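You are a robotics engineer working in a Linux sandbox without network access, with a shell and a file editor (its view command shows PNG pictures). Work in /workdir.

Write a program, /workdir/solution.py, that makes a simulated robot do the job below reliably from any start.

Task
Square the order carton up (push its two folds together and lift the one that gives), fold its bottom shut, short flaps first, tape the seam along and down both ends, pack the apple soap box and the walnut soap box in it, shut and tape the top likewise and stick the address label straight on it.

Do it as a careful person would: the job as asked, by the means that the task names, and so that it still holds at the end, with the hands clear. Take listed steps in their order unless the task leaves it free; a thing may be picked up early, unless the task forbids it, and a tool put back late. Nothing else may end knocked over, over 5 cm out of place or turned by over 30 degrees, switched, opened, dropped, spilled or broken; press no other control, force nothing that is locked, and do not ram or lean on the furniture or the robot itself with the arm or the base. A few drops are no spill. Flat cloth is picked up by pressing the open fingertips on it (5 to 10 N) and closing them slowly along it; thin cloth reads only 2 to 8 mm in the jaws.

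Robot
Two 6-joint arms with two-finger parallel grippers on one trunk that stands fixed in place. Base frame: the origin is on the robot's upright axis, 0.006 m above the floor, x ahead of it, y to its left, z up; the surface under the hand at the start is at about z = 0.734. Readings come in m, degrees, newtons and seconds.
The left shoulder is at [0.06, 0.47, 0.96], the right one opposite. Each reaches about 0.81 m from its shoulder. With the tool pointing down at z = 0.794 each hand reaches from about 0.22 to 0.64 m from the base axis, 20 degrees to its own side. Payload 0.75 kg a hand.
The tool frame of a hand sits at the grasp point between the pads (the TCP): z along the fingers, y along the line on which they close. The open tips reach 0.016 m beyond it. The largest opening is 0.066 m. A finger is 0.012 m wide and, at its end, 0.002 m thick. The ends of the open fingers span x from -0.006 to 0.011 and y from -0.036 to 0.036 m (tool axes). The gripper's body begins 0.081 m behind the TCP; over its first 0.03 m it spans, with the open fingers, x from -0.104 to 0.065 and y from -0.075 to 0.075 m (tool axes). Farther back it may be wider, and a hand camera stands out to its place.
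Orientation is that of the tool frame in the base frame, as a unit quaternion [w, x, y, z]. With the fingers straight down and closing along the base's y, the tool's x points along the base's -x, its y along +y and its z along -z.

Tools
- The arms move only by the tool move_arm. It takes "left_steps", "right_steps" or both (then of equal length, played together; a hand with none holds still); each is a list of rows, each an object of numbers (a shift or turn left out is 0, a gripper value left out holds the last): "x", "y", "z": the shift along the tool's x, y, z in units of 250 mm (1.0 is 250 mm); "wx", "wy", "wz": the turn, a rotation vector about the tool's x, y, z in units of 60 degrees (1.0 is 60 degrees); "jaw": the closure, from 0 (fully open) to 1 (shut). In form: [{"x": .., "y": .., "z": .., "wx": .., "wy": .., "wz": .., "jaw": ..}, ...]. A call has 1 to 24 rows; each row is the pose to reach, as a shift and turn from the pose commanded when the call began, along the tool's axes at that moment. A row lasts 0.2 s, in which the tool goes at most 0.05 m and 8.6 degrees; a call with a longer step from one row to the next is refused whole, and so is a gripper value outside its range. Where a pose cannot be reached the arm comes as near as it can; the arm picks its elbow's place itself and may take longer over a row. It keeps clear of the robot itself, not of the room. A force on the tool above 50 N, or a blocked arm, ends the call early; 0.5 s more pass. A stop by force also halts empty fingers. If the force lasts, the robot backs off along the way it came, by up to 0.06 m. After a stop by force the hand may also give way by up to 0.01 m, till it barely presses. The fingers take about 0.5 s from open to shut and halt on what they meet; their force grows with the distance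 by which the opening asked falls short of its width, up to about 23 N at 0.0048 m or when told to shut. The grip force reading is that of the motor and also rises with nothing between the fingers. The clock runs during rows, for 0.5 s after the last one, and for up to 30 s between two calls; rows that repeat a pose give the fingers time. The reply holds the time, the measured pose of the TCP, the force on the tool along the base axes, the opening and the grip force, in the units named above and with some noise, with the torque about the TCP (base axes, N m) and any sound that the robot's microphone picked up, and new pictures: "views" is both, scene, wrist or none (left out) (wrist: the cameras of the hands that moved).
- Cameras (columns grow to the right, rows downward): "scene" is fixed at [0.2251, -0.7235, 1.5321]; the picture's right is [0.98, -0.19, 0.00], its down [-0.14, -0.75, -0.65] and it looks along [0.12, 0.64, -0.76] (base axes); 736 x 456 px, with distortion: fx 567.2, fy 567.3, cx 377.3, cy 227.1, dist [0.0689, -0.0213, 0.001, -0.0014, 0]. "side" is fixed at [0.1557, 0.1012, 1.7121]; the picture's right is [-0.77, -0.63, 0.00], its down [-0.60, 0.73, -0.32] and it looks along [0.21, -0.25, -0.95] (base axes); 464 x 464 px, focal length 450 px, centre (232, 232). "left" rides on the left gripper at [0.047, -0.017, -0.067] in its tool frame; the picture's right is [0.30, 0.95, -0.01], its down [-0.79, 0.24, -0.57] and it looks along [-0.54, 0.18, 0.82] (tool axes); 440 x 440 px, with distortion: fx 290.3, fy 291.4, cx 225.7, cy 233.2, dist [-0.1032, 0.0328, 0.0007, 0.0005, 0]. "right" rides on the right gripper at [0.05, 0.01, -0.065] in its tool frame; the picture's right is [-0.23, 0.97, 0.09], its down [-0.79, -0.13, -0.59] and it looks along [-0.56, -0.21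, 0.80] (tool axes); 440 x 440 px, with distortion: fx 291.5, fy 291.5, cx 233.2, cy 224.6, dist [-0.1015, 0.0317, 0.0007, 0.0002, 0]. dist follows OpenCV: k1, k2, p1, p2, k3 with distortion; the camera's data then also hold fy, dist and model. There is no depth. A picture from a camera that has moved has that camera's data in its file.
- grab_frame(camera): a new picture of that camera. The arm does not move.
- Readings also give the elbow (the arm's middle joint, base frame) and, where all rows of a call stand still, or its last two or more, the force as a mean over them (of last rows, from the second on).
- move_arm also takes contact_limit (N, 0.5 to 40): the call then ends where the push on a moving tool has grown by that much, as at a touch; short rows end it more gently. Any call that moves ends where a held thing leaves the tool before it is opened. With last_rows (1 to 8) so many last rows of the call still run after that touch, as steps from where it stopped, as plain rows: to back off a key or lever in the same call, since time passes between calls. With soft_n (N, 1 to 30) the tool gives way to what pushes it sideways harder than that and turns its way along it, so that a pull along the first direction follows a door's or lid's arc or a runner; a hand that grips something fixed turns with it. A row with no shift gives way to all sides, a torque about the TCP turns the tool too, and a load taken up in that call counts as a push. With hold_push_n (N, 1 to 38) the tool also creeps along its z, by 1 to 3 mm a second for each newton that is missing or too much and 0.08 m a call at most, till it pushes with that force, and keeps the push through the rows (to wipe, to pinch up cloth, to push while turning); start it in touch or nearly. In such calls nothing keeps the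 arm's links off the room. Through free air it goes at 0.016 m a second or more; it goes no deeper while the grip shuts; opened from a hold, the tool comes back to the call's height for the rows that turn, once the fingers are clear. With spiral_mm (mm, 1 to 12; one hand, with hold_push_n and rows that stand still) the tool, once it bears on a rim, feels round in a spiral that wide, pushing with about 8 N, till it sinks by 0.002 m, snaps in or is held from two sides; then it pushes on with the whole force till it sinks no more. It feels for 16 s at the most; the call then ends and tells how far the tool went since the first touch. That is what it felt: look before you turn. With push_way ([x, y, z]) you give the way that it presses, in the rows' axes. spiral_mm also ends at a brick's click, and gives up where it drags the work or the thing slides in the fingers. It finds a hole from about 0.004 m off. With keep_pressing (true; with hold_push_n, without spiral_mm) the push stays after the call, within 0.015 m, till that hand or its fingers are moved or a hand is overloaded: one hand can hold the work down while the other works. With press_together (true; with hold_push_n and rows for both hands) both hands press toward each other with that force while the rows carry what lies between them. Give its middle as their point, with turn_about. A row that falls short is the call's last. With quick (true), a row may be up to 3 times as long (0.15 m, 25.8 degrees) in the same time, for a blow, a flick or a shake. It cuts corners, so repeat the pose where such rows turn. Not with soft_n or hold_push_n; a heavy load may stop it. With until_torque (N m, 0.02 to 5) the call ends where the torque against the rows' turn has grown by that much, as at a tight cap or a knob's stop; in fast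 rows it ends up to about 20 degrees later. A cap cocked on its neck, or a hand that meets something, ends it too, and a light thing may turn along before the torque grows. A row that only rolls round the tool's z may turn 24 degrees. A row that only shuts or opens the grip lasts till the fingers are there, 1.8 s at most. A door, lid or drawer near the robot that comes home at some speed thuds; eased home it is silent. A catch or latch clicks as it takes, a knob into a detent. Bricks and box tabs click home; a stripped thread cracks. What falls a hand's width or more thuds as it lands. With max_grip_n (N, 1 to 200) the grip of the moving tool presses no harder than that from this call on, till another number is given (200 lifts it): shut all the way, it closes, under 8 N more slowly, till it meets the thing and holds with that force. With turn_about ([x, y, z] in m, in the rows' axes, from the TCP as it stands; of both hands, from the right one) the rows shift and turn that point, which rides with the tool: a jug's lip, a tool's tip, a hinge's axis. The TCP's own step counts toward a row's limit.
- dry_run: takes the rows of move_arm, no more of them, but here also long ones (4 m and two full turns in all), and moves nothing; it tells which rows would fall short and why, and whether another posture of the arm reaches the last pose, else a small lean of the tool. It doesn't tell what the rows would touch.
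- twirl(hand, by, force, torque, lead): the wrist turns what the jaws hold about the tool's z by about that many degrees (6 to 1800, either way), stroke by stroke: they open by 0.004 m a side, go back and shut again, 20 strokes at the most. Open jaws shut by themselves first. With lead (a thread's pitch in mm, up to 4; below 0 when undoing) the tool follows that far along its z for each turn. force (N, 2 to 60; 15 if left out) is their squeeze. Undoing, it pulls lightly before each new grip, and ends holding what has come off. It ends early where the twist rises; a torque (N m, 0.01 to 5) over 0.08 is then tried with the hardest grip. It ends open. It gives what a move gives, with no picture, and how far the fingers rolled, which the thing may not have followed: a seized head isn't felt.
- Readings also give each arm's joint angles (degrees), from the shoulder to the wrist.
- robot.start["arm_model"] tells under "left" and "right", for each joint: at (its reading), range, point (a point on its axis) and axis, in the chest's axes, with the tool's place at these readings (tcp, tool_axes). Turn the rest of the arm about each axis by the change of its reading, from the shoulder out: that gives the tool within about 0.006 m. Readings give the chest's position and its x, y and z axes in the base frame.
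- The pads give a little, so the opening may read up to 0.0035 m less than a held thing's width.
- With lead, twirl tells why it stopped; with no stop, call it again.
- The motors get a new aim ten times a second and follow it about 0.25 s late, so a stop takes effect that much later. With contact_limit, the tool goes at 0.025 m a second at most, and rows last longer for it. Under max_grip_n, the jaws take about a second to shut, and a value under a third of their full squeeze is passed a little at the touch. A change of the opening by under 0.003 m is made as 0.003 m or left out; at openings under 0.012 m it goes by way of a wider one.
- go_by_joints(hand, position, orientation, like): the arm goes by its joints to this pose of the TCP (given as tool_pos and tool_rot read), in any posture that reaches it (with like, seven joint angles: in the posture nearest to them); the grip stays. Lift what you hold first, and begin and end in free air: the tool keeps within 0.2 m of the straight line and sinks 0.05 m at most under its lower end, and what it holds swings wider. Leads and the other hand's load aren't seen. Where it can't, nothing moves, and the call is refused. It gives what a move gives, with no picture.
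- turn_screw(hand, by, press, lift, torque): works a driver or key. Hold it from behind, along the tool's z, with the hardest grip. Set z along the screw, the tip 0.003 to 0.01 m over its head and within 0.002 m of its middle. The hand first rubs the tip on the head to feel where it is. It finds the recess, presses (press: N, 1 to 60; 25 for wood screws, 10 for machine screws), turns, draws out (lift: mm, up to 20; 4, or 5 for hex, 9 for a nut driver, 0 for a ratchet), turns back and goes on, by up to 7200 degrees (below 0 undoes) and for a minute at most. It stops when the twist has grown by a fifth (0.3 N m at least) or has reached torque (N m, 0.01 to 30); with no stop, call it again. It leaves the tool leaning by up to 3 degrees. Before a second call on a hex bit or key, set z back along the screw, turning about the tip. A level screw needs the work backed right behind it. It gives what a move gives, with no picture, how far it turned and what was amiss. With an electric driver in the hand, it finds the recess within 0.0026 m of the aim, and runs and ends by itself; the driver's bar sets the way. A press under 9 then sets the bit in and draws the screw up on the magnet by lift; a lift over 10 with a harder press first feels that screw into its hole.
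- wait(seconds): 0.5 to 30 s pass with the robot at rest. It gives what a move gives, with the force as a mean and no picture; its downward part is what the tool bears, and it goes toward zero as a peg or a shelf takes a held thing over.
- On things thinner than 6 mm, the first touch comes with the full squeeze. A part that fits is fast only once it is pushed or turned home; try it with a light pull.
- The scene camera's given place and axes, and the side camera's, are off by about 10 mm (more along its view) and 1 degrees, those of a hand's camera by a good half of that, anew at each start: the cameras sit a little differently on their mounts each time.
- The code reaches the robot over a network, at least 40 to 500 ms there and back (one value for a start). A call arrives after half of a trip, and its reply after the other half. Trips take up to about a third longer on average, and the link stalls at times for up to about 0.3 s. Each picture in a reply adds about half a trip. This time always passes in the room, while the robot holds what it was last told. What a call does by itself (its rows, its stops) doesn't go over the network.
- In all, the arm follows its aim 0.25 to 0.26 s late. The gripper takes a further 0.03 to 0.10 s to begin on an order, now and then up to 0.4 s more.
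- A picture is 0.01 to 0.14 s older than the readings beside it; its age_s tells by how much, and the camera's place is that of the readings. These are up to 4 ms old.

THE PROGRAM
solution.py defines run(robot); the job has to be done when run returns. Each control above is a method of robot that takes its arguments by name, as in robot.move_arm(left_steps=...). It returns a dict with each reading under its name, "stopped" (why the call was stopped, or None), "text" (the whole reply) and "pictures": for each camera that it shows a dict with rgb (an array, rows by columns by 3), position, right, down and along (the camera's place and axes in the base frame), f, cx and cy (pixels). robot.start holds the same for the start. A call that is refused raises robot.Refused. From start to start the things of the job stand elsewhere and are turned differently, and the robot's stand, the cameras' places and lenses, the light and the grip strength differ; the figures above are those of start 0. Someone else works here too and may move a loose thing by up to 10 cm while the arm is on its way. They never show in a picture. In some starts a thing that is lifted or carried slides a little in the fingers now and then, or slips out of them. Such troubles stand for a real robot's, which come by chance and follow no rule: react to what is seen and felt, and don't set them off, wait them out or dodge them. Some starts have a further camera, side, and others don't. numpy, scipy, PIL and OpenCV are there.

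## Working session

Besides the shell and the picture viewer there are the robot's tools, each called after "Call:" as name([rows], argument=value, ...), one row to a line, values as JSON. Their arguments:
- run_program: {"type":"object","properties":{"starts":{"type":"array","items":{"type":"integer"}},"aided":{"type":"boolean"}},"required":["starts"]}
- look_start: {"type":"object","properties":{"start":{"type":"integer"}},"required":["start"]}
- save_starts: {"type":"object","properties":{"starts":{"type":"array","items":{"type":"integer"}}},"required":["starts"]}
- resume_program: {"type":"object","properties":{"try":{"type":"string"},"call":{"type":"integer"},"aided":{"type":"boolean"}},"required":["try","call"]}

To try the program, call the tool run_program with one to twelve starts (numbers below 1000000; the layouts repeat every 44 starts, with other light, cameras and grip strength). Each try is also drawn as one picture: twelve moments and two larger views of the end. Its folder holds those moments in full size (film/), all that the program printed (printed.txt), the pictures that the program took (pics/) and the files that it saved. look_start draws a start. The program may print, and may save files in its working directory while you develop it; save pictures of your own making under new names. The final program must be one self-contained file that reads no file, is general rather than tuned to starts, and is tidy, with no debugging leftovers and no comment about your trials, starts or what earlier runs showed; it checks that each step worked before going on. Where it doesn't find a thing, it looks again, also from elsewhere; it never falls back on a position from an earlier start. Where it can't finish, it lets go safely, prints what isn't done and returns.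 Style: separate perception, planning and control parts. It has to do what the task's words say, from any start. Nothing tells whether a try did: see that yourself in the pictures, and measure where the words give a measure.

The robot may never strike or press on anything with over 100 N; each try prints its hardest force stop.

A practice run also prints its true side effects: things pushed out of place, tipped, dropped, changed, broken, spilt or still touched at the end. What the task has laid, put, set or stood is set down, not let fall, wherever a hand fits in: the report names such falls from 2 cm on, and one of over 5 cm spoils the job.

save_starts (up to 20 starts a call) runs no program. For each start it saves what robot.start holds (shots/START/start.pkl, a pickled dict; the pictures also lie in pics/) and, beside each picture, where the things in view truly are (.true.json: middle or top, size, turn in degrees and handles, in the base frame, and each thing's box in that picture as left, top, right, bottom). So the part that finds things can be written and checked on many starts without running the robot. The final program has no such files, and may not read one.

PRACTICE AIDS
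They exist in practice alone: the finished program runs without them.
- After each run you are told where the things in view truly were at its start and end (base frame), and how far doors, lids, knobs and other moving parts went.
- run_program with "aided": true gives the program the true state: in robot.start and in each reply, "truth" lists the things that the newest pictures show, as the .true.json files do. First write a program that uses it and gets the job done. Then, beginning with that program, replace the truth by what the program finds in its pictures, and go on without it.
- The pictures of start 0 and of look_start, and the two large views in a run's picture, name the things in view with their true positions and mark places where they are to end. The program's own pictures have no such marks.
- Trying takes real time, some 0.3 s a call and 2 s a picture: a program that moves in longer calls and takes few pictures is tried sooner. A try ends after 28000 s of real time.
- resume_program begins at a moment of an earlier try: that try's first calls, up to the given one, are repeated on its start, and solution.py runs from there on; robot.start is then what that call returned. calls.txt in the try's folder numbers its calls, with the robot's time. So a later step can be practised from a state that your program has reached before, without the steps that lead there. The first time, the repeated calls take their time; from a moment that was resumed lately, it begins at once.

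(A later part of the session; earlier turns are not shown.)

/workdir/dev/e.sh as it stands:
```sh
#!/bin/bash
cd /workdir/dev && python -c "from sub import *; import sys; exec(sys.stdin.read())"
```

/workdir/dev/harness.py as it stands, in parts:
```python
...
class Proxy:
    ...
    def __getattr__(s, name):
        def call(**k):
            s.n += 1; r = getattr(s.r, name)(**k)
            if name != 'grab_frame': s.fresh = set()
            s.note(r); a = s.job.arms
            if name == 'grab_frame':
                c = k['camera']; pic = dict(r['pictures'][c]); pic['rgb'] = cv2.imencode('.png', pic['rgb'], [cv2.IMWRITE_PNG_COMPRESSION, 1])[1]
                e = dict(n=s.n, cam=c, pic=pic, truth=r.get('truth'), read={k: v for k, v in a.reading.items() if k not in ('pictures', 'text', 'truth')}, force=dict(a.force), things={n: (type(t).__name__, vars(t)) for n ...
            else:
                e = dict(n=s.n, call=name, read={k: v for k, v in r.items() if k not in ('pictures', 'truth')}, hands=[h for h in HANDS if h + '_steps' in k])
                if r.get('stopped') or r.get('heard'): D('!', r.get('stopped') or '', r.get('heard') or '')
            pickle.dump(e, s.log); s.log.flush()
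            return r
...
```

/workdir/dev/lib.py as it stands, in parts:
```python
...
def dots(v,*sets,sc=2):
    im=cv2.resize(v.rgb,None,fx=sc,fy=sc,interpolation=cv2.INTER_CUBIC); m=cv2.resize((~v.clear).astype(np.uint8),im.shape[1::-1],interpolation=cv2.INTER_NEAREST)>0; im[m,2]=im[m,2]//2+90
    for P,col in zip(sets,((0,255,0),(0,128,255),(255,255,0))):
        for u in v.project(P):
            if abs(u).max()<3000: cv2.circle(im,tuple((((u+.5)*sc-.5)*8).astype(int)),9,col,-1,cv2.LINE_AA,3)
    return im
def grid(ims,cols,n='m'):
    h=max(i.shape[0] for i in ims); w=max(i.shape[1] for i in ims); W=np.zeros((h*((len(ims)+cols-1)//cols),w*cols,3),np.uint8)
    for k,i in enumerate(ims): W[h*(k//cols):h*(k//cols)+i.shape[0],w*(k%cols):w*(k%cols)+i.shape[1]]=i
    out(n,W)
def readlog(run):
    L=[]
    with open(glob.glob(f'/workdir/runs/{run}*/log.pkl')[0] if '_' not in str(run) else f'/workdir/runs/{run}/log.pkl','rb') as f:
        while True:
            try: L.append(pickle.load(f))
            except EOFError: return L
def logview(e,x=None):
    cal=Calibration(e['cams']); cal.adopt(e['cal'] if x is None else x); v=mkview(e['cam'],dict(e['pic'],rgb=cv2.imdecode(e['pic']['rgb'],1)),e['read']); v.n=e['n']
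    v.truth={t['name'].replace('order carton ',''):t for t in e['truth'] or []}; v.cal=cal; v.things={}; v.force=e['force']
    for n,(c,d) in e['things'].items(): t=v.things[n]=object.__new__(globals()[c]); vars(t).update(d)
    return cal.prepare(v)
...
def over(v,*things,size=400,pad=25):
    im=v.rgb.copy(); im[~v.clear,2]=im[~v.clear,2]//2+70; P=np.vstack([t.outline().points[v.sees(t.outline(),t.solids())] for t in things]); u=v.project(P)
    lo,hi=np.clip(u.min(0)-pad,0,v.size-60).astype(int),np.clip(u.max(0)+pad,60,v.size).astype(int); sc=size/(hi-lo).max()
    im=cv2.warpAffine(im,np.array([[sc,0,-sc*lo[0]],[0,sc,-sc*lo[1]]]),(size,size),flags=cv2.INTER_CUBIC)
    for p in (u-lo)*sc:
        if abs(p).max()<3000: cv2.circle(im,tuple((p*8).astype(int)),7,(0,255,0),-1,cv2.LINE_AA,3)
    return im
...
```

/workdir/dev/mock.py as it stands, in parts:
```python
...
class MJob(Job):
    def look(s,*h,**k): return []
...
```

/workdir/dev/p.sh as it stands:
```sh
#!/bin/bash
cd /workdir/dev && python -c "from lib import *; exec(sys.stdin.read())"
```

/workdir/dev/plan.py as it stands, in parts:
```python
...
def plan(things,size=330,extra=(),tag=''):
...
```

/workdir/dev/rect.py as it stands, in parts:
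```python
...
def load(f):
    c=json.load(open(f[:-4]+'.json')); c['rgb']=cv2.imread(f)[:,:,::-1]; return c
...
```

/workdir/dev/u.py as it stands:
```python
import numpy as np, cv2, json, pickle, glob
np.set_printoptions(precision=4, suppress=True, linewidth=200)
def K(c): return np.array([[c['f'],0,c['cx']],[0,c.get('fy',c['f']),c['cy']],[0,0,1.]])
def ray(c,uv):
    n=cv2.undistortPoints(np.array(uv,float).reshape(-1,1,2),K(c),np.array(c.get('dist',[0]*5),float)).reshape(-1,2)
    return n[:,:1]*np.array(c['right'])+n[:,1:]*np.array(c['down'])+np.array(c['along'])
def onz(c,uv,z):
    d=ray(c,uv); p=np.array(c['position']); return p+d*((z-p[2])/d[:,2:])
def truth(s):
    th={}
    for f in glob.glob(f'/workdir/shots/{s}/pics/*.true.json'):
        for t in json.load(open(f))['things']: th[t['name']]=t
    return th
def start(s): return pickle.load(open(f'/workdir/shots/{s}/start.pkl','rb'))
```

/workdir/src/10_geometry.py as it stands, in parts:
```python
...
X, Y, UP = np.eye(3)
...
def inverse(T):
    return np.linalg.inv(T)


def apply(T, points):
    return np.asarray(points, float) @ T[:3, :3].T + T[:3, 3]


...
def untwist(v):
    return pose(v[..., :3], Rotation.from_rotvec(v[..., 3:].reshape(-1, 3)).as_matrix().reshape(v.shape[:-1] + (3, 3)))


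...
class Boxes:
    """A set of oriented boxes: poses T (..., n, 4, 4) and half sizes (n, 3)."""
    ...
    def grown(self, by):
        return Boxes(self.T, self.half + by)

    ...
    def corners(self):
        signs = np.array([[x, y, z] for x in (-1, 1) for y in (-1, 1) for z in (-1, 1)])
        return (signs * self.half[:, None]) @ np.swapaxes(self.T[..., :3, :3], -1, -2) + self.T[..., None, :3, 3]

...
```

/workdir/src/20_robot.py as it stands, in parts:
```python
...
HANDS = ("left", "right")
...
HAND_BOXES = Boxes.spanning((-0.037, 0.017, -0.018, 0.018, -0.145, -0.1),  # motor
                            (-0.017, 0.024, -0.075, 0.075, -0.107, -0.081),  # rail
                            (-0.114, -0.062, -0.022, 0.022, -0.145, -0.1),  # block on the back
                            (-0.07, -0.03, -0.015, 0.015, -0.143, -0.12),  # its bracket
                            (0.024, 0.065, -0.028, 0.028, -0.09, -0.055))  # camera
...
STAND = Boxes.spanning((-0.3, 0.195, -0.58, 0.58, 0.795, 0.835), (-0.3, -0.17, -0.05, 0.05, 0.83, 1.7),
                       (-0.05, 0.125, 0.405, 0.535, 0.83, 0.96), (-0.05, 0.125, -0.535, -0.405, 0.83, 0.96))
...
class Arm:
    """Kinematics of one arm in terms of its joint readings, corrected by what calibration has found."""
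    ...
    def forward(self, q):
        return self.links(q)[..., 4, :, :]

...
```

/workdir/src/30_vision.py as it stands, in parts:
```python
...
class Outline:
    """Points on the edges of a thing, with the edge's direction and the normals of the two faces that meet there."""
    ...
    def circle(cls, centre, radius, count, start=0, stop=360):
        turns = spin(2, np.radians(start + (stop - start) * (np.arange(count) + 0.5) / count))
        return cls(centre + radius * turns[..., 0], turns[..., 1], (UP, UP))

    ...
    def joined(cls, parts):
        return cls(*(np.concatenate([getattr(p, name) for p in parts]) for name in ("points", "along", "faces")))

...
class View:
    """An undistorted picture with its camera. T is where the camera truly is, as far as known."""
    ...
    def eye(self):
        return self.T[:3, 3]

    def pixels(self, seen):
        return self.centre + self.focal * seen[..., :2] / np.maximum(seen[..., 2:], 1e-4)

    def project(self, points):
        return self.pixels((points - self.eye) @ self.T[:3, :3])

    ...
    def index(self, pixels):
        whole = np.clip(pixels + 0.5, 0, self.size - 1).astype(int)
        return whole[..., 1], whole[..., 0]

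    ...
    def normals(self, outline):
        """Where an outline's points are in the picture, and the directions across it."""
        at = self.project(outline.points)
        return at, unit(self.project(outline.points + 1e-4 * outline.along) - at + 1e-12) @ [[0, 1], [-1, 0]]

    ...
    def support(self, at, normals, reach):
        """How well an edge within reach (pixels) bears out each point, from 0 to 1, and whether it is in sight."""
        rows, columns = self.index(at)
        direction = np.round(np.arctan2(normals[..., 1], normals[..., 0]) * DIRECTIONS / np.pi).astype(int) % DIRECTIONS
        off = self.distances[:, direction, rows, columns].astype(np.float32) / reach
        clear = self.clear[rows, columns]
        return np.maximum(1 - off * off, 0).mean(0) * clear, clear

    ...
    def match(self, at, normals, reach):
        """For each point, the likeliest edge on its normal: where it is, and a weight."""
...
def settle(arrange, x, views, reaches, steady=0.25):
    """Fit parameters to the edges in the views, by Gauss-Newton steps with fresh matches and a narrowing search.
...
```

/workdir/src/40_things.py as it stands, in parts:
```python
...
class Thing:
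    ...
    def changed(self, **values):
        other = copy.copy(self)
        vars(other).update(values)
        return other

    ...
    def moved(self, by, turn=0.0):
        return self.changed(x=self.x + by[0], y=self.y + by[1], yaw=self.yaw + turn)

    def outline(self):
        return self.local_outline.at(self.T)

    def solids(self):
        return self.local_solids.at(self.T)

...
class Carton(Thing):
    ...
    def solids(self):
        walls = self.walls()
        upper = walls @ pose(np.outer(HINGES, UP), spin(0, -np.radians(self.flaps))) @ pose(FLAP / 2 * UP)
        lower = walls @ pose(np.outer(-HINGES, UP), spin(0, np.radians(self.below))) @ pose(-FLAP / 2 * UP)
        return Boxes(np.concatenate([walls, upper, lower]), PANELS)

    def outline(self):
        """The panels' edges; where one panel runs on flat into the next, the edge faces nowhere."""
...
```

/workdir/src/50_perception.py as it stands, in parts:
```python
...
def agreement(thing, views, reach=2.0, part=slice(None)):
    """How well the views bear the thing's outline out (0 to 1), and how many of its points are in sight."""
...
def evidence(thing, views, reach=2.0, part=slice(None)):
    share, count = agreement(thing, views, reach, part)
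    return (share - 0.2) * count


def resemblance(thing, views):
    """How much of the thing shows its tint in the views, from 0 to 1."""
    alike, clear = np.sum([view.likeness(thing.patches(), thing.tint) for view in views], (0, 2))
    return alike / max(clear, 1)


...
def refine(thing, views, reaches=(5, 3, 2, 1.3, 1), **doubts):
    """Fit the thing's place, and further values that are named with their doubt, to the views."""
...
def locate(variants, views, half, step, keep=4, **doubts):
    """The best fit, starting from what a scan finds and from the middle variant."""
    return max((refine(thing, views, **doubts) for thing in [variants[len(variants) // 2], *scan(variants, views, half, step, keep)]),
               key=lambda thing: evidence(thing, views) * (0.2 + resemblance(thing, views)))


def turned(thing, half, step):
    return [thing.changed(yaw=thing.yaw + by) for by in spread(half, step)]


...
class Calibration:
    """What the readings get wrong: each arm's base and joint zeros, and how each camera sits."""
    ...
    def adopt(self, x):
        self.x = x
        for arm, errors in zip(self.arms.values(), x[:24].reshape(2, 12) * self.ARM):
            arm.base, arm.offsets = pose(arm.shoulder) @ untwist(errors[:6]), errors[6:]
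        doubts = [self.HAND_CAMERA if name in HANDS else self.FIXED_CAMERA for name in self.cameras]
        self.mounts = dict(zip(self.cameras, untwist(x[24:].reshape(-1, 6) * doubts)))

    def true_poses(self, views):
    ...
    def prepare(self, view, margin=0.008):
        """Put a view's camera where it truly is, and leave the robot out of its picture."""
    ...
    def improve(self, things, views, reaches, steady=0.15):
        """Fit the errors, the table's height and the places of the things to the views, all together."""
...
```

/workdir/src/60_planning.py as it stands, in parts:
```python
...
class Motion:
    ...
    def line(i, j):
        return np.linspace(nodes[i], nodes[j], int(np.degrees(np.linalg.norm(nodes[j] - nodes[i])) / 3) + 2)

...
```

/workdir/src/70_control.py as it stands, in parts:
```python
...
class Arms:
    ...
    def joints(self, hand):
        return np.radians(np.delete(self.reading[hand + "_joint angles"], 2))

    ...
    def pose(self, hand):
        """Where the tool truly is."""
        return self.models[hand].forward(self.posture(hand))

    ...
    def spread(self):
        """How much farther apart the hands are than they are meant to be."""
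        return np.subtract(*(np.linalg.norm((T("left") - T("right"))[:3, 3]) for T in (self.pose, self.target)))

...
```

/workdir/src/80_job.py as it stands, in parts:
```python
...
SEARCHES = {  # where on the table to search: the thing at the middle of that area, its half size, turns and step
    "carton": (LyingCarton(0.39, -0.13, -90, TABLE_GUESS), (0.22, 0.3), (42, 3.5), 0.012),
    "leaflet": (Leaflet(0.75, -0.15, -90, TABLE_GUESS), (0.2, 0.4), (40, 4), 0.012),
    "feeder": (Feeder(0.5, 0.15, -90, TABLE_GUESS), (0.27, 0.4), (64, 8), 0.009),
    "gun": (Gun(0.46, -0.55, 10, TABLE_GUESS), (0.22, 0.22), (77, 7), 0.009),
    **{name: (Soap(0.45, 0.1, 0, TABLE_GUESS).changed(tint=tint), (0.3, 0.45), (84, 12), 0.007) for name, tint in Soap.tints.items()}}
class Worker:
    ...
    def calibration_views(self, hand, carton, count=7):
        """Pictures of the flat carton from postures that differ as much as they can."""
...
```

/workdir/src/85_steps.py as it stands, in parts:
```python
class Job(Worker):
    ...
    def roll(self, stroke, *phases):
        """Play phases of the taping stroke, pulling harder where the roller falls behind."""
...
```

```bash
cd /workdir && dev/p.sh <<'EOF'
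import glob,os
seen=set(); ims=[]; S={}
for f in sorted(glob.glob('/workdir/runs/*/ck_1.pkl'))[::-1]:
    r=f.split('/')[-2]; s=r.split('start')[1]
    if s in seen: continue
    seen.add(s); n,_,j=pickle.load(open(f,'rb'))
    E=[e for e in readlog(r) if 'cam' in e and e['n']<=n]; S[int(s)]=(r,E,j.calibration.x)
    for h in HANDS:
        V=[logview(e,j.calibration.x) for e in E if e['cam']==h]; v=V[0]
        med=np.mean([w.rgb for w in V],0); med=np.clip(255*(med/200)**.6,0,255).astype(np.uint8)
        T=v.cal.arms[h].forward(v.joints[h]); g=v.gaps[h]
        if s in('9','24','27'):
          for sd in (-1,1):
            P=apply(T,[(x,sd*g/2,z) for x,z in ((-.006,.016),(0,.016),(-.003,.016),(0,0))]); u=v.project(P); lo=u[2]-[40,20]; sc=4
            im=cv2.warpAffine(med,np.array([[sc,0,-sc*lo[0]],[0,sc,-sc*lo[1]]]),(320,320),flags=cv2.INTER_CUBIC)
            for p in (u-lo)*sc: cv2.circle(im,tuple(p.astype(int)),2,(0,255,0),-1)
            cv2.putText(im,s+h[0],(3,15),0,.5,(255,255,255)); ims.append(im)
pickle.dump(S,open('/tmp/surveys.pkl','wb'))
grid(ims,4)
EOF
```

```text
(no output)
```

View /workdir/pics/m.png

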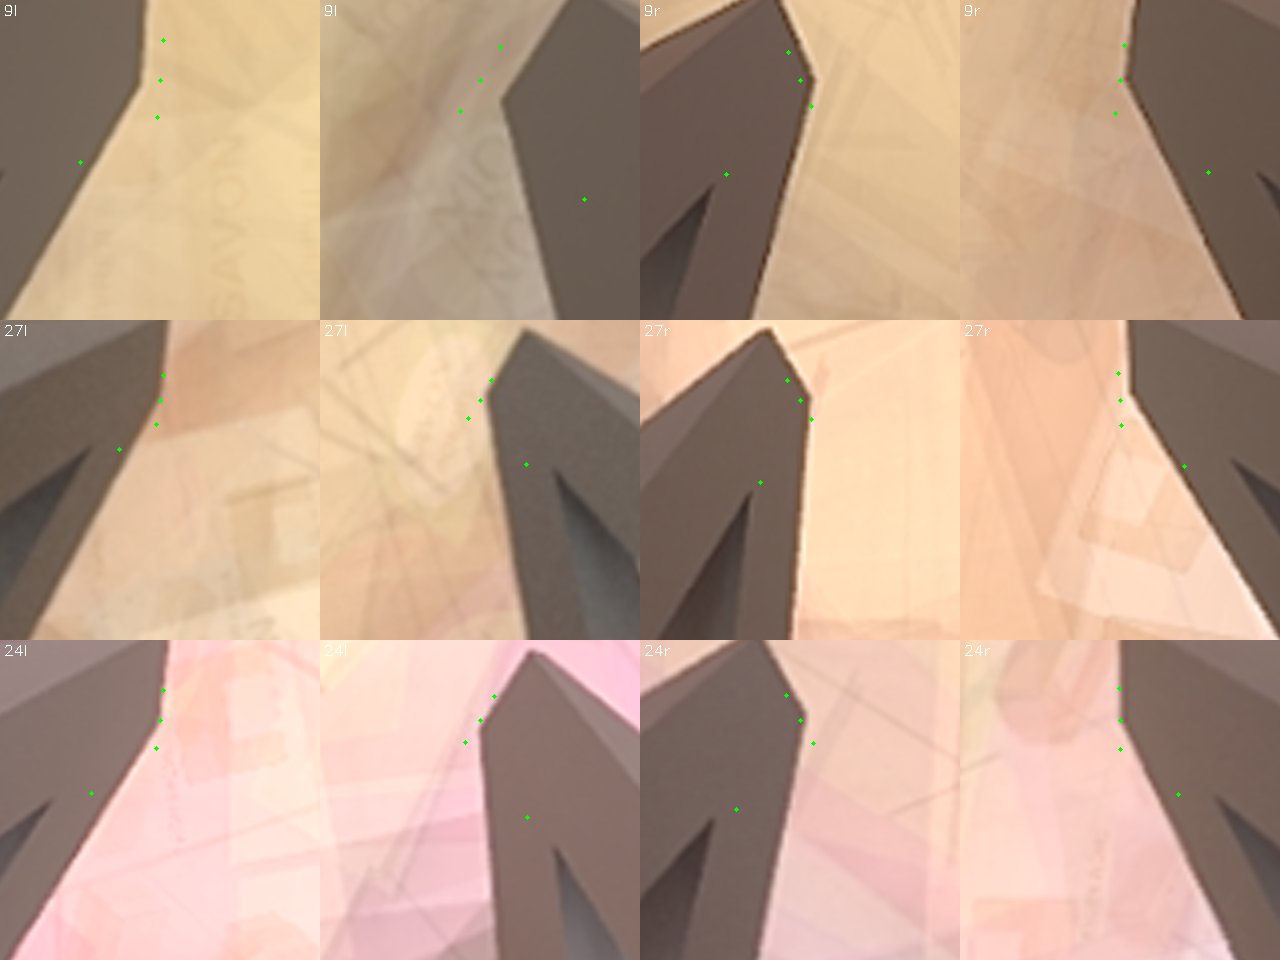

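```bash
cd /workdir && dev/p.sh <<'EOF'
S=pickle.load(open('/tmp/surveys.pkl','rb')); LL=pickle.load(open('/workdir/dev/layouts.pkl','rb'))
np.set_printoptions(precision=1,suppress=True,linewidth=220)
F={}
for s,(r,E,x) in S.items():
    V=[logview(e,x) for e in E][-21:]; cal=V[0].cal
    things=[SEARCHES[n][0].changed(**dict(zip(('x','y','yaw','table'),LL[s][n]))) for n in SEARCHES if n!='leaflet']
    for it in range(2):
        def arrange(z):
            cal.adopt(z[:len(x)]); now=[t.moved(d[:2]*.0005,d[2]*.3) for t,d in zip(things,z[len(x):].reshape(-1,3))]
            return Outline.joined([t.outline() for t in now]), sum((t.solids() for t in now),Boxes()), cal.true_poses(V)
        z=settle(arrange,np.r_[cal.x,np.zeros(15)],V,(5,3,2,1.5,1),.15); [cal.prepare(v) for v in V]
    for k,h in enumerate(HANDS):
        e=cal.x[12*k:12*k+12]*Calibration.ARM; i=cal.cameras.index(h); m=cal.x[24+6*i:30+6*i]*Calibration.HAND_CAMERA
        W=[v for v in V if v.name==h]
        print(s,h[0],e[:3]*1e3,np.degrees(e[3:6]),'|',np.degrees(e[6:]),'|',m[:3]*1e3,np.degrees(m[3:]),'%.2f'%agreement(things[0],W)[0])
        v=W[0]; tool=cal.arms[h].forward(v.joints[h])
        F[s,h]=dict(rgb=np.mean([w.rgb for w in W[:7]],0).astype(np.uint8),T=inverse(tool)@v.T,given=inverse(Arm(h).forward(v.joints[h]))@v.given,focal=v.focal,centre=v.centre,gap=np.mean([w.gaps[h] for w in W]))
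pickle.dump(F,open('/tmp/fingers.pkl','wb'))
grid([np.clip(255*(F[k]['rgb']/200)**.6,0,255).astype(np.uint8) for k in list(F)[:6]],3)
EOF
```

```text
9 l [ 1.5  1.6 -3.5] [-0.5 -0.1 -0. ] | [ 0.1  0.3 -0.3  0.4  0.2  2.4] | [-6.  -1.8 10.3] [ 0.  -0.2 -0.1] 0.79
9 r [1.  0.8 0.7] [-0.3  0.2  0.1] | [ 0.4 -0.3 -0.2 -0.3  0.6 -0.4] | [ 2.2 -4.7  7.3] [ 0.  -0.3 -0.3] 0.81
27 l [ 2.  -2.9  2.2] [ 0.2  0.2 -0.2] | [ 1.2  0.3 -0.  -4.1 -0.1 -0.3] | [ -1.2   2.6 -11.2] [-0.1  0.1  0.1] 0.79
27 r [-7.6 -0.4  1. ] [0.  0.1 0. ] | [ 0.2  0.1  0.  -0.2 -2.7  0.6] | [-5.2 -1.   1.9] [-0.1 -0.3 -0.1] 0.75
24 l [-1.9 -0.4  1.7] [ 0.3  0.1 -0.1] | [ 0.5 -0.1 -0.  -1.2 -0.9  1.7] | [ 6.  -0.3 -8.4] [-0.  -0.1 -0.2] 0.79
24 r [3.8 4.  2. ] [-0.   0.1  0.1] | [ 0.4  0.   0.2 -2.3  1.2 -0.7] | [1.5 0.3 3. ] [ 0.1 -0.4 -0.3] 0.74
21 l [ 5.  -1.  -0.6] [-0.   0.9  0. ] | [-0.2 -0.5 -0.2  0.5  1.4  2.6] | [-3.4 -0.5  9.3] [0.3 0.3 0.2] 0.80
21 r [ 5.  -1.5  1.5] [ 0.2 -0.5 -0.1] | [-0.5  0.6  0.1  2.1  1.   1. ] | [-1.8 -5.5 -3.8] [-0.6 -0.2 -0.1] 0.82
3 l [ 2.9  1.7 -0.2] [-0.1  0.5  0.1] | [-0.9 -0.4 -0.3  2.6  1.5  3.4] | [ 3.9 -4.2 -5.1] [ 0.2  0.  -0.1] 0.73
3 r [ 3.5 -4.1  2. ] [ 0.2 -0.1 -0.1] | [-0.9  0.2  0.3  3.9 -0.4 -3.3] | [-2.8  2.2 -4.9] [0.2 0.1 0.1] 0.66
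12 l [-5.7 -1.3  1.1] [0.2 0.1 0.1] | [-0.4 -0.4  0.1  1.1 -1.5 -2.3] | [-3.8  5.2  4. ] [ 0.3 -0.5 -0.2] 0.80
12 r [3.3 2.3 0.7] [-0.1 -0.2  0.1] | [ 1.   0.6 -0.3 -3.3  0.5  1.4] | [ 5.  -4.6 -5.1] [-0.4  1.   0.7] 0.82
19 l [1.8 7.  1.2] [-0.1  0.4  0. ] | [-0.2 -0.3  0.1  2.1 -0.3  2.2] | [ 6.  -6.1  6.2] [0.6 0.4 0.2] 0.76
19 r [2.2 2.4 1.8] [ 0.   0.1 -0. ] | [-0.   0.4 -0.1 -0.6  1.1 -0.1] | [  2.5  -5.3 -14.3] [-0.1  0.  -0. ] 0.78
```

View /workdir/pics/m.png

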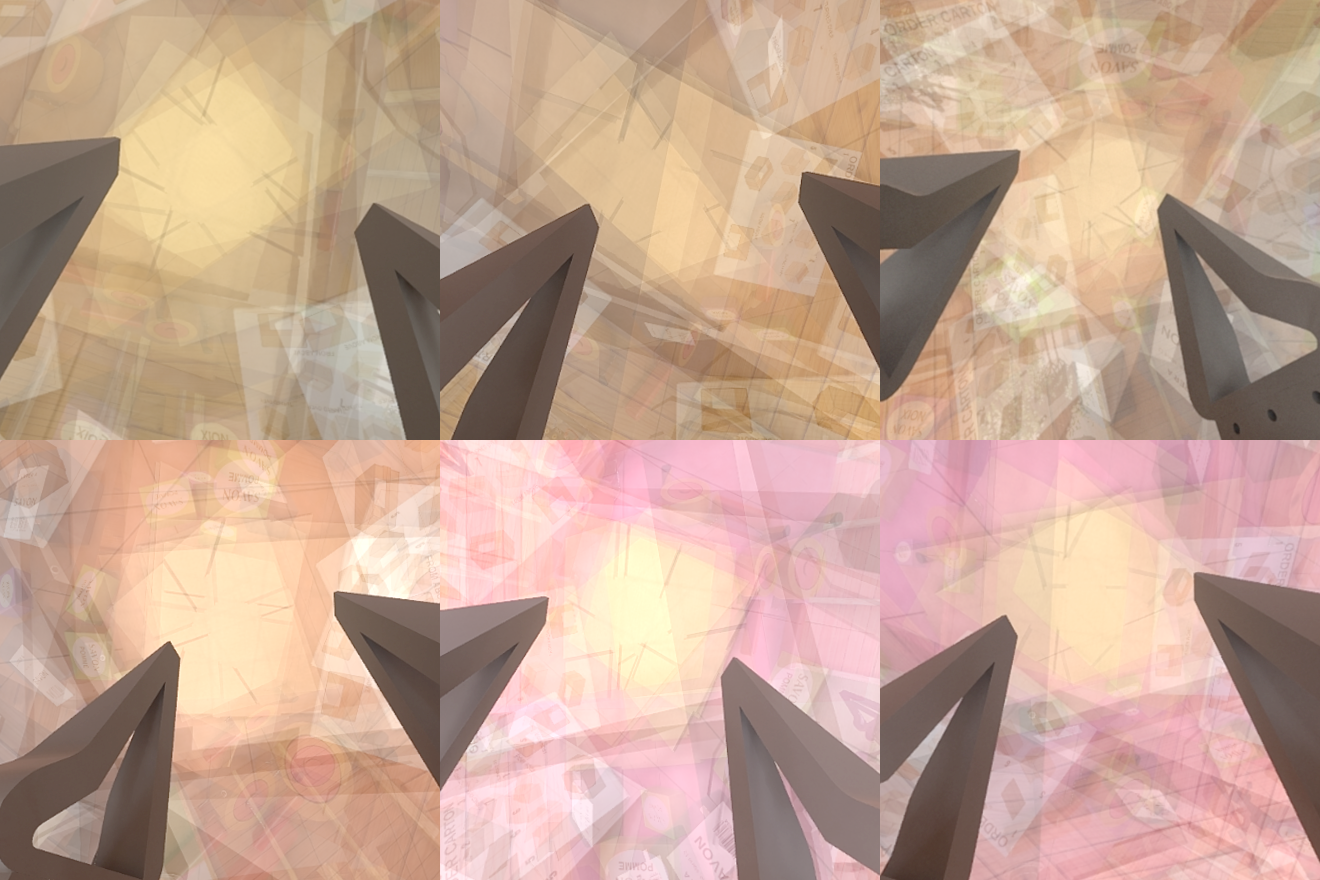

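```bash
cd /workdir && dev/p.sh <<'EOF'
F=pickle.load(open('/tmp/fingers.pkl','rb'))
np.set_printoptions(precision=1,suppress=True,linewidth=220)
V=[]
for k,f in F.items():
    T=f['T']; v=View(k[1],dict(rgb=f['rgb'],f=f['focal'][0],fy=f['focal'][1],cx=f['centre'][0],cy=f['centre'][1],right=T[:3,0],down=T[:3,1],along=T[:3,2],position=T[:3,3]),None,None); V.append(v)
print([round(f['gap'],4) for f in F.values()])
P0=np.array([(-.016,.033,-.015),(-.003,.033,.016),(.008,.033,.016),(.008,.034,.016),(.018,.043,-.008)])
def mk(P): return Outline.joined([Outline.line(P[a]*[1,s,1],P[a+1]*[1,s,1],n,(-UP,-UP)) for s in (1,-1) for a,n in ((0,14),(1,6),(3,14))])
def cams(z): return [pose(d[:3]*.002)@v.given@untwist(np.r_[0,0,0,d[3:]*.003]) for v,d in zip(V,z[15:].reshape(-1,6))]
def arrange(z): return mk(P0+z[:15].reshape(5,3)*.003),STAND.at(pose(9*UP)),cams(z)
z=settle(arrange,np.zeros(15+6*len(V)),V,(10,8,6,4,3,2,1.5,1,1,.7),.01)
P=P0+z[:15].reshape(5,3)*.003; print(P*1e3)
for k,d,v in zip(F,z[15:].reshape(-1,6),V):
    at,n=v.normals(mk(P)); f,w=v.match(at,n,2); print(k,d[:3]*2,np.degrees(d[3:]*.003),'%.2f'%np.sqrt((((at-f)**2).sum(1)*w).sum()/w.sum()),w.sum().round())
grid([dots(v,mk(P).points,sc=1) for v in V[:3]],3)
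EOF
```

```text
[np.float64(0.0659), np.float64(0.0659), np.float64(0.0661), np.float64(0.0661), np.float64(0.0661), np.float64(0.0661), np.float64(0.0661), np.float64(0.0661), np.float64(0.066), np.float64(0.066), np.float64(0.0659), np.float64(0.0659), np.float64(0.0661), np.float64(0.0661)]
[[-13.6  35.9 -15.6]
 [ -2.3  32.8  16. ]
 [  8.   32.9  16.3]
 [  7.4  34.7  16.2]
 [ 12.2  45.4  -8.1]]
(9, 'left') [-1.1  0.7  1.7] [ 0.   0.1 -0.3] 0.18 60.0
(9, 'right') [ 0.9 -2.1 -0.1] [ 0.  -0.   0.2] 0.14 63.0
(27, 'left') [-0.8  0.4  1.4] [-0.  -0.   0.2] 0.18 66.0
(27, 'right') [-0.1 -1.3  0.7] [ 0.  -0.   0.2] 0.13 67.0
(24, 'left') [-0.1  0.1  1.8] [ 0.   0.  -0.2] 0.15 67.0
(24, 'right') [ 1.1 -0.6 -0.6] [-0.   0.  -0.2] 0.11 67.0
(21, 'left') [-0.4  0.1  1.3] [ 0.   0.1 -0.3] 0.21 64.0
(21, 'right') [ 0.1 -1.7 -1. ] [-0.  -0.  -0.1] 0.11 67.0
(3, 'left') [ 0.5  0.2 -1.3] [-0.  0.  0.] 0.06 67.0
(3, 'right') [ 0.6 -0.7 -0.5] [ 0.  -0.  -0.1] 0.09 67.0
(12, 'left') [ 1.   0.2 -0.9] [-0.1 -0.   0.2] 0.18 60.0
(12, 'right') [-0.3 -0.  -0.2] [ 0.  -0.  -0.1] 0.07 67.0
(19, 'left') [ 1.1 -0.4 -2. ] [-0.   0.  -0.1] 0.12 66.0
(19, 'right') [-1.  -1.5 -0.1] [ 0.  -0.   0.1] 0.09 67.0
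```

```bash
cd /workdir && dev/e.sh <<'EOF'
sub(30,'self.name, self.joints, self.gaps = name, joints, gaps','self.name, self.picture, self.joints, self.gaps = name, picture, joints, gaps')
sub(50,'''    HAND_CAMERA = np.r_[0.004, 0.004, 0.007, [0.008] * 3]
''','''    HAND_CAMERA = np.r_[[0.0006] * 3, 0.008, 0.008, 0.004]  # turning about the fingertips
''')
sub(50,'''        self.adopt(np.zeros(24 + 6 * len(self.cameras)))
''','''        self.seats = dict.fromkeys(HANDS, np.eye(4))
        self.adopt(np.zeros(24 + 6 * len(self.cameras)))
''')
sub(50,'''        self.mounts = dict(zip(self.cameras, untwist(x[24:].reshape(-1, 6) * doubts)))
''','''        self.mounts = dict(zip(self.cameras, untwist(x[24:].reshape(-1, 6) * doubts)))
        for hand, seat in self.seats.items():
            self.mounts[hand] = seat @ pose(0.097 * UP) @ self.mounts[hand] @ pose(-0.097 * UP)
''')
sub(50,'hulls = [STAND.grown(0.004).corners()]','hulls = [STAND.grown(margin - 0.004).corners()]')
sub(50,'''def pose_over(thing, view):''','''FINGER_EDGES = Outline.joined([Outline.line(*np.multiply(ends, (1, side, 1)) / 1000, count, (-UP, -UP)) for side in (1, -1) for *ends, count in (
    ((-13.6, 35.9, -15.6), (-2.3, 32.8, 16), 14), ((-2.3, 32.8, 16), (8, 32.9, 16.3), 6), ((7.4, 34.7, 16.2), (12.2, 45.4, -8.1), 14))])


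def seat_of(mount, views):
    """How a hand's camera is off its stated mount. The open fingers tell, which alone stand still in its pictures."""
    view = View("", dict(views[0].picture, rgb=np.mean([view.picture["rgb"] for view in views], 0)), None, None)
    view.T = mount
    shifts = np.array(list(product(spread(0.014, 0.002), spread(0.014, 0.002), spread(0.021, 0.003))))
    seen = apply(inverse(mount), FINGER_EDGES.points) - shifts[:, None]
    start = pose(shifts[view.support(view.pixels(seen), view.normals(FINGER_EDGES)[1], 7)[0].sum(1).argmax()])
    settle(lambda x: (FINGER_EDGES, HAND_BOXES[:1], [mount @ start @ untwist(x * 0.008)]), np.zeros(6), [view], (6, 4, 3, 2, 1.3, 1), 0.01)
    return inverse(mount) @ view.T


def pose_over(thing, view):''')
sub(80,'''                views += self.calibration_views(hand, carton)
            carton = self.calibration.rough(carton, views)
            for view in views:
                self.calibration.prepare(view)
            carton, = self.calibration.improve([carton], views, (3, 2, 1.5, 1, 1))
''','''                views += self.calibration_views(hand, carton)
            carton = self.calibration.begin(carton, views, self.mounts)
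''')
sub(50,'''    def rough(self, carton, views):
        """A first calibration, from fitting each view's camera to the flat carton on its own."""
''','''    def begin(self, carton, views, mounts):
        """A first calibration, on the flat carton. Gives where that lies."""
        self.seats = {hand: seat_of(mounts[hand], [view for view in views if view.name == hand]) for hand in HANDS}
        self.adopt(0 * self.x)
        for margin, span in ((0.025, 11), (0.012, 3)):
            carton = self.rough(carton, [self.prepare(view, margin) for view in views], span)
        return self.improve([carton], [self.prepare(view) for view in views], (4, 3, 2, 1.5, 1, 1))[0]

    def rough(self, carton, views, span):
        """Fit each view's camera to the flat carton on its own, and the errors to those poses."""
''')
sub(50,'poses = [pose_over(carton, view) for view in views]','poses = [pose_over(carton, view, span if view.name in HANDS else 3) for view in views]')
sub(50,'''def pose_over(thing, view):
    """Find a camera's pose from a thing in its picture, though its reading may be off by ten degrees."""''','''def pose_over(thing, view, span):
    """Find a camera's pose from a thing in its picture, though it may be turned by so many degrees."""''')
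sub(50,'''    span = 11 if view.name in HANDS else 2
''','')
EOF
cat > dev/calt.py <<'EOF'
# offline calibration test: python calt.py RUN...
from lib import *
from multiprocessing import Pool
LL=pickle.load(open('/workdir/dev/layouts.pkl','rb'))
np.set_printoptions(precision=1,suppress=True,linewidth=220)
def sets(r):
    E=[e for e in readlog(r) if 'cam' in e and 'unexplored' in e['things']]; n=len(E[0]['cams'])-2+14
    while len(E)>=n and [e['cam'] for e in E[n-14:n]]==['left']*7+['right']*7: yield E[:n]; E=E[n:]
def one(r):
    s=int(r.split('start')[1]); o=[]
    for E in sets(r):
        t0=time.time(); cal=Calibration(E[0]['cams']); V=[cal.prepare(logview(e),.025) for e in E]; fx=V[:-14]
        M={e['cam']:inverse(pose(e['read'][e['cam']+'_tool_pos'],Rotation.from_quat(np.roll(e['read'][e['cam']+'_tool_rot'],-1)).as_matrix()))@v.given for e,v in zip(E,V) if e['cam'] in HANDS}
        thing,half,turns,step=SEARCHES['carton']
        finds=[refine(V[0].things['carton'],fx[:1])]+[locate(turned(thing,*turns),[v],half,step,5) for v in fx]
        c0=max(finds,key=lambda f:max(evidence(f,[v]) for v in fx)*resemblance(f,fx))
        c=cal.begin(c0,V,M); tr=np.array(LL[s]['carton']) if s<40 else np.array(LL[s%44]['carton'])
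        o.append(f"{r} first {(c0.place-tr[[0,1,3]])*1e3} -> {(c.place-tr[[0,1,3]])*1e3} agr {' '.join('%d'%(100*agreement(c,[v])[0]) for v in V)} |x| {np.linalg.norm(cal.x):.1f} {time.time()-t0:.0f}s")
        if os.environ.get('PIC'): grid([over(v,c,size=380) for v in V],4); break
    return '\n'.join(o)
if __name__=='__main__':
    for o in Pool(2).imap(one,sys.argv[1:]): print(o)
EOF
sed -i "s/cal=s.job.calibration.x, cams/cal=s.job.calibration.x, seats=getattr(s.job.calibration, 'seats', None), cams/" dev/harness.py
sed -i "s/cal=Calibration(e\['cams'\]); cal.adopt/cal=Calibration(e['cams']); cal.seats=e.get('seats') or cal.seats; cal.adopt/" dev/lib.py
cd dev && python calt.py 069_start9 069_start21 069_start24 069_start27 049_start6 049_start3 042_start19 044_start12
```

```text
069_start9 first [ 78.3 -10.3  -7. ] -> [10.9  0.4 -4.8] agr 79 92 67 62 90 69 89 82 73 60 51 63 64 52 64 36 |x| 3.8 4s
069_start9 first [  7.3 -18.2  -7. ] -> [ 1.8 -1.3  0.7] agr 80 94 90 85 85 90 97 94 88 87 78 90 80 92 83 90 |x| 1.9 3s
069_start9 first [  7.3 -18.4  -7. ] -> [2.9 2.5 4. ] agr 79 95 77 87 83 86 75 76 87 88 96 94 94 93 90 87 |x| 3.6 4s
069_start21 first [  7.7 -10.8   7. ] -> [-2.4 -1.   1.8] agr 90 92 88 82 81 84 88 83 92 90 87 89 90 78 91 88 |x| 5.0 4s
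069_start24 first [ 2.2 -7.7 -2. ] -> [-4.1 -3.   1.4] agr 65 90 85 83 92 90 87 94 88 91 87 88 77 94 81 90 |x| 2.5 4s
069_start27 first [-0.9  3.3 -1. ] -> [3.1 4.1 2.3] agr 87 88 84 88 90 73 76 91 89 84 85 81 88 86 85 87 |x| 3.6 4s
049_start6 first [-5.4  0.3 -5. ] -> [-1.  -1.1  2.3] agr 34 92 81 82 86 90 90 90 86 78 86 88 79 87 83 79 |x| 5.4 5s
049_start3 first [ 1.6 -5.3  0. ] -> [-2.4  0.5  3.1] agr 84 93 81 85 86 88 86 81 92 77 89 84 81 79 78 84 |x| 4.1 4s
042_start19 first [-7.   9.3  6. ] -> [-4.4 -4.2  2.8] agr 86 87 87 80 76 81 87 88 88 86 78 83 89 81 87 91 |x| 3.2 4s
044_start12 first [-8.4 -6.7  7. ] -> [-1.9 -6.9  0.3] agr 92 86 80 75 79 87 77 87 87 84 82 80 81 87 90 88 |x| 3.7 4s
```

```bash
cd /workdir && dev/e.sh <<'EOF'
sub(50,'''        self.adopt(0 * self.x)
        for margin, span in ((0.025, 11), (0.012, 3)):
            carton = self.rough(carton, [self.prepare(view, margin) for view in views], span)
        return self.improve([carton], [self.prepare(view) for view in views], (4, 3, 2, 1.5, 1, 1))[0]
''','''        self.adopt(0 * self.x)
        for margin, span in ((0.025, 11), (0.015, 7), (0.01, 3)):
            carton = self.rough(carton, [self.prepare(view, margin) for view in views], span)
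        return self.improve([carton], [self.prepare(view) for view in views], (4, 3, 2, 1.5, 1, 1))[0]
''')
sub(80,'''        for _ in range(3):
            views = self.look(margin=0.025)
''','''        for enough in (0.72, 0.62, 0.5):
            views = self.look(margin=0.025)
''')
sub(80,'''            if sum(agreement(carton, [view])[0] < 0.45 for view in views) < 2:
''','''            if all(agreement(carton, [view for view in views if view.name == hand])[0] > enough for hand in HANDS):
''')
sub(80,'''            self.calibration.adopt(0 * self.calibration.x)
''','''            self.calibration.adopt(0 * self.calibration.x)
            first = carton
''')
EOF
cd dev && python calt.py 069_start9 049_start6
```

```text
069_start9 first [ 78.3 -10.3  -7. ] -> [ 3.8  0.3 -1.9] agr 82 94 96 75 96 79 84 91 82 76 77 78 77 71 77 75 |x| 2.8 5s
069_start9 first [  7.3 -18.2  -7. ] -> [ 1.2 -1.7 -0.3] agr 85 94 88 84 87 89 97 92 89 89 76 94 77 83 76 91 |x| 2.3 4s
069_start9 first [  7.3 -18.4  -7. ] -> [2.5 2.1 3.2] agr 83 94 77 86 83 86 75 77 86 88 95 95 94 93 90 86 |x| 3.7 4s
049_start6 first [-5.4  0.3 -5. ] -> [-3.1 -2.6  2.1] agr 51 92 80 82 86 90 90 90 86 78 87 88 78 87 82 80 |x| 4.5 5s
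```

```bash
cd /workdir && cat dev/plan.py dev/why.py /tmp/pre.py; dev/p.sh <<'EOF'
exec(open('/workdir/dev/plan.py').read())
LL=pickle.load(open('/workdir/dev/layouts.pkl','rb'))
for s in range(40): print(s,' '.join('%s %.2f %.2f %.0f |'%(n[0],*LL[s][n][:3]) for n in ('carton','feeder','gun','leaflet')))
EOF
```

```text
from lib import *
def plan(things,size=330,extra=(),tag=''):
    im=np.full((size*2//3,size,3),255,np.uint8); sc=size/1.25
    px=lambda P:np.int32(np.c_[(.52-P[:,1])*sc,(.85-P[:,0])*sc]*8)
    cols=dict(carton=(220,170,110),apple=(0,180,0),walnut=(150,0,200),gun=(230,0,0),feeder=(90,90,90),leaflet=(190,190,190),stand=(200,220,255))
    for n,b in [('stand',STAND)]+[(n,t.solids()) for n,t in things.items()]:
        for c in b.corners().reshape(-1,8,3): h=cv2.convexHull(px(c)); cv2.fillConvexPoly(im,h,cols.get(n,(0,0,0)),cv2.LINE_AA,3)
    for b in extra:
        for c in b.corners().reshape(-1,8,3): cv2.polylines(im,[cv2.convexHull(px(c))],True,(0,0,255),1,cv2.LINE_AA,3)
    for h in HANDS: cv2.circle(im,tuple(px(Arm(h).shoulder[None])[0]),int(.6*sc*8),(0,150,150),1,cv2.LINE_AA,3)
    cv2.rectangle(im,(0,0),(size-1,size*2//3-1),(0,0,0)); cv2.putText(im,str(tag),(3,15),0,.5,(0,0,0)); return im
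if __name__=='__main__':
    LL=pickle.load(open('/workdir/dev/layouts.pkl','rb'))
    grid([plan({n:SEARCHES[n][0].changed(**dict(zip(('x','y','yaw','table'),LL[s][n]))) for n in SEARCHES},250,tag=s) for s in range(40)],7)
from collections import Counter
PARTS = 'motor rail d405 bracket cam'.split()
def why1(P, m, without=(), margin=0.005):
    if not np.isfinite(P.postures(m)):
        for k, h in enumerate(m.hands):
            qs = [P.arms.models[h].backward(m.series('T')[:, k], f) for f in (0, 1)]; q = max(qs, key=lambda q: (headroom(q) > 3).sum()); r = headroom(q); i = r.argmin()
            if r[i] <= 3: return h[0] + (' reach' if not np.isfinite(q[i]).all() or q[i, 2] < .48 else ' j%d' % np.minimum(q[i] - LIMITS[:, 0], LIMITS[:, 1] - q[i]).argmin()) + ' p%d' % m.keys[i].phase
        return 'jump'
    obs = {n: t.solids() for n, t in P.things.items() if n not in without}; obs.update(stand=STAND, room=ROOM_WALLS); g = m.series('gap'); W = []
    for k, h in enumerate(m.hands):
        ld = m.load.get(h, P.arms.load[h]); l0 = Boxes() if len(m.keys[0].work.half) else ld; whole, body = (P.arms.models[h].boxes(m.q[k], g[:, k], t, ld if t else l0) for t in (1, 0)); W.append(whole)
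        for n, o, b, mg in [(n, o, whole, margin) for n, o in obs.items()] + [('table', Boxes.spanning((0, 1, -1.2, 1, 0.5, P.things["carton"].table)), body, margin), ('work', m.work(), body, 0)] + [(o, P.arms.boxes(o), body, margin) for o in HANDS if o not in (*m.hands, *without)]:
            c = b.clearance(o)
            if c.min() < mg:
                j = np.argmin([b[i:i + 1].clearance(o).min() for i in range(len(b.half))]); nf = 8 if b is whole else 4
                return '%s %s-%s p%d' % (h[0], (PARTS + ['finger'] * nf + ['load'] * len((ld if b is whole else l0).half) + ['upper'] * 2 + ['fore'] * 3 + ['wrist'])[j], n, m.keys[c.argmin()].phase)
    if len(W) == 2 and W[0].clearance(W[1]).min() - .005 < margin: return 'arms p%d' % m.keys[W[0].clearance(W[1]).argmin()].phase
    for n, o in obs.items():
        c = m.work().clearance(o, .03)
        if c.min() < min(.008, c[0] - .002): return 'work-%s p%d' % (n, m.keys[c.argmin()].phase)
    return 'ok'
def why(P, motions, without=(), margin=0.005): return Counter(why1(P, m, without, margin) for m in motions).most_common(30)
_choose = Planner.choose
def choose(s, purpose, motions, without=(), margin=0.005):
    motions = list(motions)
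    try: return _choose(s, purpose, motions, without, margin)
    except Trouble: D('WHY', purpose, str(why(s, motions[::len(motions) // 150 + 1], without, margin)[:5])); raise
Planner.choose = choose
_options = Planner.options
def whyalone(P, make, name, thing, styles, **c): return [why(P, alternatives(make, thing, styles=[{h: s} for s in styles], **{k: v[:2] for k, v in c.items()}), (name, *HANDS)) for h in HANDS]
def options(s, name, thing, make, **c):
    L = list(_options(s, name, thing, make, **c))
    if not L and 'styles' in c and sys._getframe(1).f_code.co_name == 'reach': D('WHY alone', str([w[:4] for w in whyalone(s, make, name, thing, **c)]))
    return L
Planner.options = options
def WHYST(st, P, carton, goal, way):
    if not os.environ.get('WHY'): return '-'
    for c, sk in [(goal, s) for s in st.skills] + [(carton, dict(way, goal=[goal]))]:
        if st.cost(P, c, [sk]) == np.inf:
            sk = dict(sk); make = sk.pop('make'); L = list(_options(P, 'carton', c, make, **sk))
            return make.__name__ + str(why(P, L, ('carton', *HANDS))[:3] if L else [w[:3] for w in whyalone(P, make, 'carton', c, **sk) if 'ok' not in dict(w)])
_route = Planner.route
def route(s, hand, goal, gap, **k):
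    try: return _route(s, hand, goal, gap, **k)
    except Trouble:
        for q in (s.arms.goal[hand], goal):
            b = s.arms.models[hand].boxes(q, gap, load=s.arms.load[hand]); obs = {n: t.solids() for n, t in s.things.items()}; obs.update(stand=STAND, other=s.arms.boxes(OTHER[hand]))
            D('WHY route', np.degrees(q).round(), str({n: round(float(b.clearance(o)), 3) for n, o in obs.items() if b.clearance(o) < .04}))
        if os.environ.get('WHY'): pickle.dump((s, hand, goal, gap), open('/tmp/route.pkl', 'wb'))
        raise
Planner.route = route
j=loadck('051/3'); P=j.planner
for n in list(j.things):
    if n!='carton': del j.things[n]
j.arms.boxes=lambda h:Boxes()
XY=((.36,-.02),(.36,-.08),(.42,-.08),(.36,-.14),(.42,-.14))
def table(f,azs=(105,120,135,150,165),w=16):
  for az in azs: print(' ',az,*[('%-'+str(w)+'s')%'/'.join(f(Carton(x,y,az,.738).changed(below=b)) for b in (0,90)) for x,y in XY])
def cost(ms):
    m=P.best(ms,['carton']); return '%.1f'%m.cost if m else '-'
SHUT=dict(flap0=90,flap1=90,flap2=90,flap3=90)
0 c 0.43 -0.15 -96 | f 0.47 0.04 -102 | g 0.31 -0.57 -52 | l 0.71 -0.23 -89 |
1 c 0.39 -0.27 -81 | f 0.61 -0.01 -75 | g 0.52 -0.64 24 | l 0.88 -0.32 -80 |
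2 c 0.39 -0.11 -83 | f 0.56 0.14 -124 | g 0.41 -0.48 -30 | l 0.72 -0.24 -88 |
3 c 0.40 -0.09 -82 | f 0.56 0.15 -75 | g 0.51 -0.50 13 | l 0.83 -0.13 -80 |
4 c 0.44 -0.10 -96 | f 0.57 0.14 -69 | g 0.47 -0.53 -4 | l 0.77 -0.30 -86 |
5 c 0.35 -0.11 -81 | f 0.47 0.16 -87 | g 0.39 -0.48 54 | l 0.71 -0.19 -87 |
6 c 0.39 -0.13 -97 | f 0.54 0.10 -94 | g 0.39 -0.53 59 | l 0.75 -0.27 -94 |
7 c 0.35 -0.13 -96 | f 0.53 0.08 -55 | g 0.50 -0.54 12 | l 0.77 -0.16 -90 |
8 c 0.47 -0.08 -113 | f 0.66 0.17 -87 | g 0.60 -0.45 42 | l 0.78 -0.15 -83 |
9 c 0.30 -0.12 -89 | f 0.54 0.07 -118 | g 0.46 -0.56 3 | l 0.80 -0.23 -92 |
10 c 0.40 -0.13 -81 | f 0.53 0.08 -114 | g 0.44 -0.49 32 | l 0.79 -0.14 -91 |
11 c 0.36 -0.00 -84 | f 0.49 0.25 -86 | g 0.40 -0.40 -24 | l 0.74 -0.09 -85 |
12 c 0.42 -0.27 -76 | f 0.63 0.04 -81 | g 0.43 -0.61 -27 | l 0.74 -0.47 -88 |
13 c 0.42 -0.03 -93 | f 0.61 0.27 -97 | g 0.52 -0.37 -29 | l 0.85 -0.06 -95 |
14 c 0.32 -0.17 -76 | f 0.58 -0.00 -83 | g 0.34 -0.52 -36 | l 0.79 -0.30 -92 |
15 c 0.42 -0.18 -99 | f 0.48 0.18 -95 | g 0.41 -0.55 22 | l 0.77 -0.25 -90 |
16 c 0.35 -0.20 -92 | f 0.56 0.05 -100 | g 0.37 -0.57 8 | l 0.75 -0.30 -87 |
17 c 0.43 -0.18 -93 | f 0.61 0.08 -94 | g 0.43 -0.54 -27 | l 0.81 -0.32 -90 |
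18 c 0.28 -0.13 -73 | f 0.49 0.08 -66 | g 0.43 -0.50 -17 | l 0.77 -0.26 -84 |
19 c 0.42 -0.12 -71 | f 0.51 0.12 -99 | g 0.62 -0.52 -32 | l 0.81 -0.08 -102 |
20 c 0.27 -0.21 -90 | f 0.55 0.07 -111 | g 0.38 -0.55 -25 | l 0.69 -0.34 -97 |
21 c 0.36 -0.17 -95 | f 0.61 0.05 -86 | g 0.39 -0.60 -18 | l 0.72 -0.31 -92 |
22 c 0.41 -0.08 -82 | f 0.58 0.18 -93 | g 0.41 -0.47 58 | l 0.77 -0.19 -90 |
23 c 0.41 -0.20 -92 | f 0.58 0.07 -93 | g 0.43 -0.57 -47 | l 0.80 -0.31 -92 |
24 c 0.35 -0.16 -89 | f 0.60 0.06 -106 | g 0.42 -0.56 -1 | l 0.76 -0.27 -77 |
25 c 0.40 -0.10 -78 | f 0.56 0.14 -97 | g 0.45 -0.48 9 | l 0.73 -0.19 -87 |
26 c 0.41 -0.09 -80 | f 0.57 0.15 -81 | g 0.42 -0.46 60 | l 0.78 -0.25 -99 |
27 c 0.41 -0.14 -91 | f 0.53 0.14 -88 | g 0.43 -0.51 32 | l 0.76 -0.22 -88 |
28 c 0.39 -0.15 -87 | f 0.66 0.11 -115 | g 0.60 -0.53 52 | l 0.92 -0.12 -81 |
29 c 0.47 -0.18 -119 | f 0.56 0.13 -85 | g 0.57 -0.53 -20 | l 0.85 -0.14 -87 |
30 c 0.49 -0.14 -100 | f 0.62 0.10 -89 | g 0.48 -0.52 -31 | l 0.85 -0.26 -97 |
31 c 0.44 -0.24 -76 | f 0.53 0.15 -67 | g 0.52 -0.61 53 | l 0.82 -0.22 -78 |
32 c 0.34 -0.11 -74 | f 0.43 0.24 -60 | g 0.47 -0.52 -4 | l 0.84 -0.03 -77 |
33 c 0.38 -0.11 -81 | f 0.67 0.10 -86 | g 0.45 -0.50 -4 | l 0.78 -0.33 -92 |
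34 c 0.39 -0.15 -105 | f 0.55 0.11 -94 | g 0.37 -0.53 -28 | l 0.74 -0.26 -95 |
35 c 0.29 -0.00 -70 | f 0.52 0.16 -108 | g 0.40 -0.40 -2 | l 0.72 -0.23 -93 |
36 c 0.47 -0.10 -106 | f 0.61 0.18 -89 | g 0.49 -0.46 -11 | l 0.83 -0.16 -91 |
37 c 0.40 -0.07 -81 | f 0.53 0.26 -81 | g 0.44 -0.48 75 | l 0.73 -0.06 -81 |
38 c 0.42 -0.11 -72 | f 0.61 0.18 -104 | g 0.58 -0.53 35 | l 0.82 -0.11 -84 |
39 c 0.44 -0.17 -74 | f 0.60 0.10 -89 | g 0.48 -0.53 27 | l 0.82 -0.26 -87 |
```

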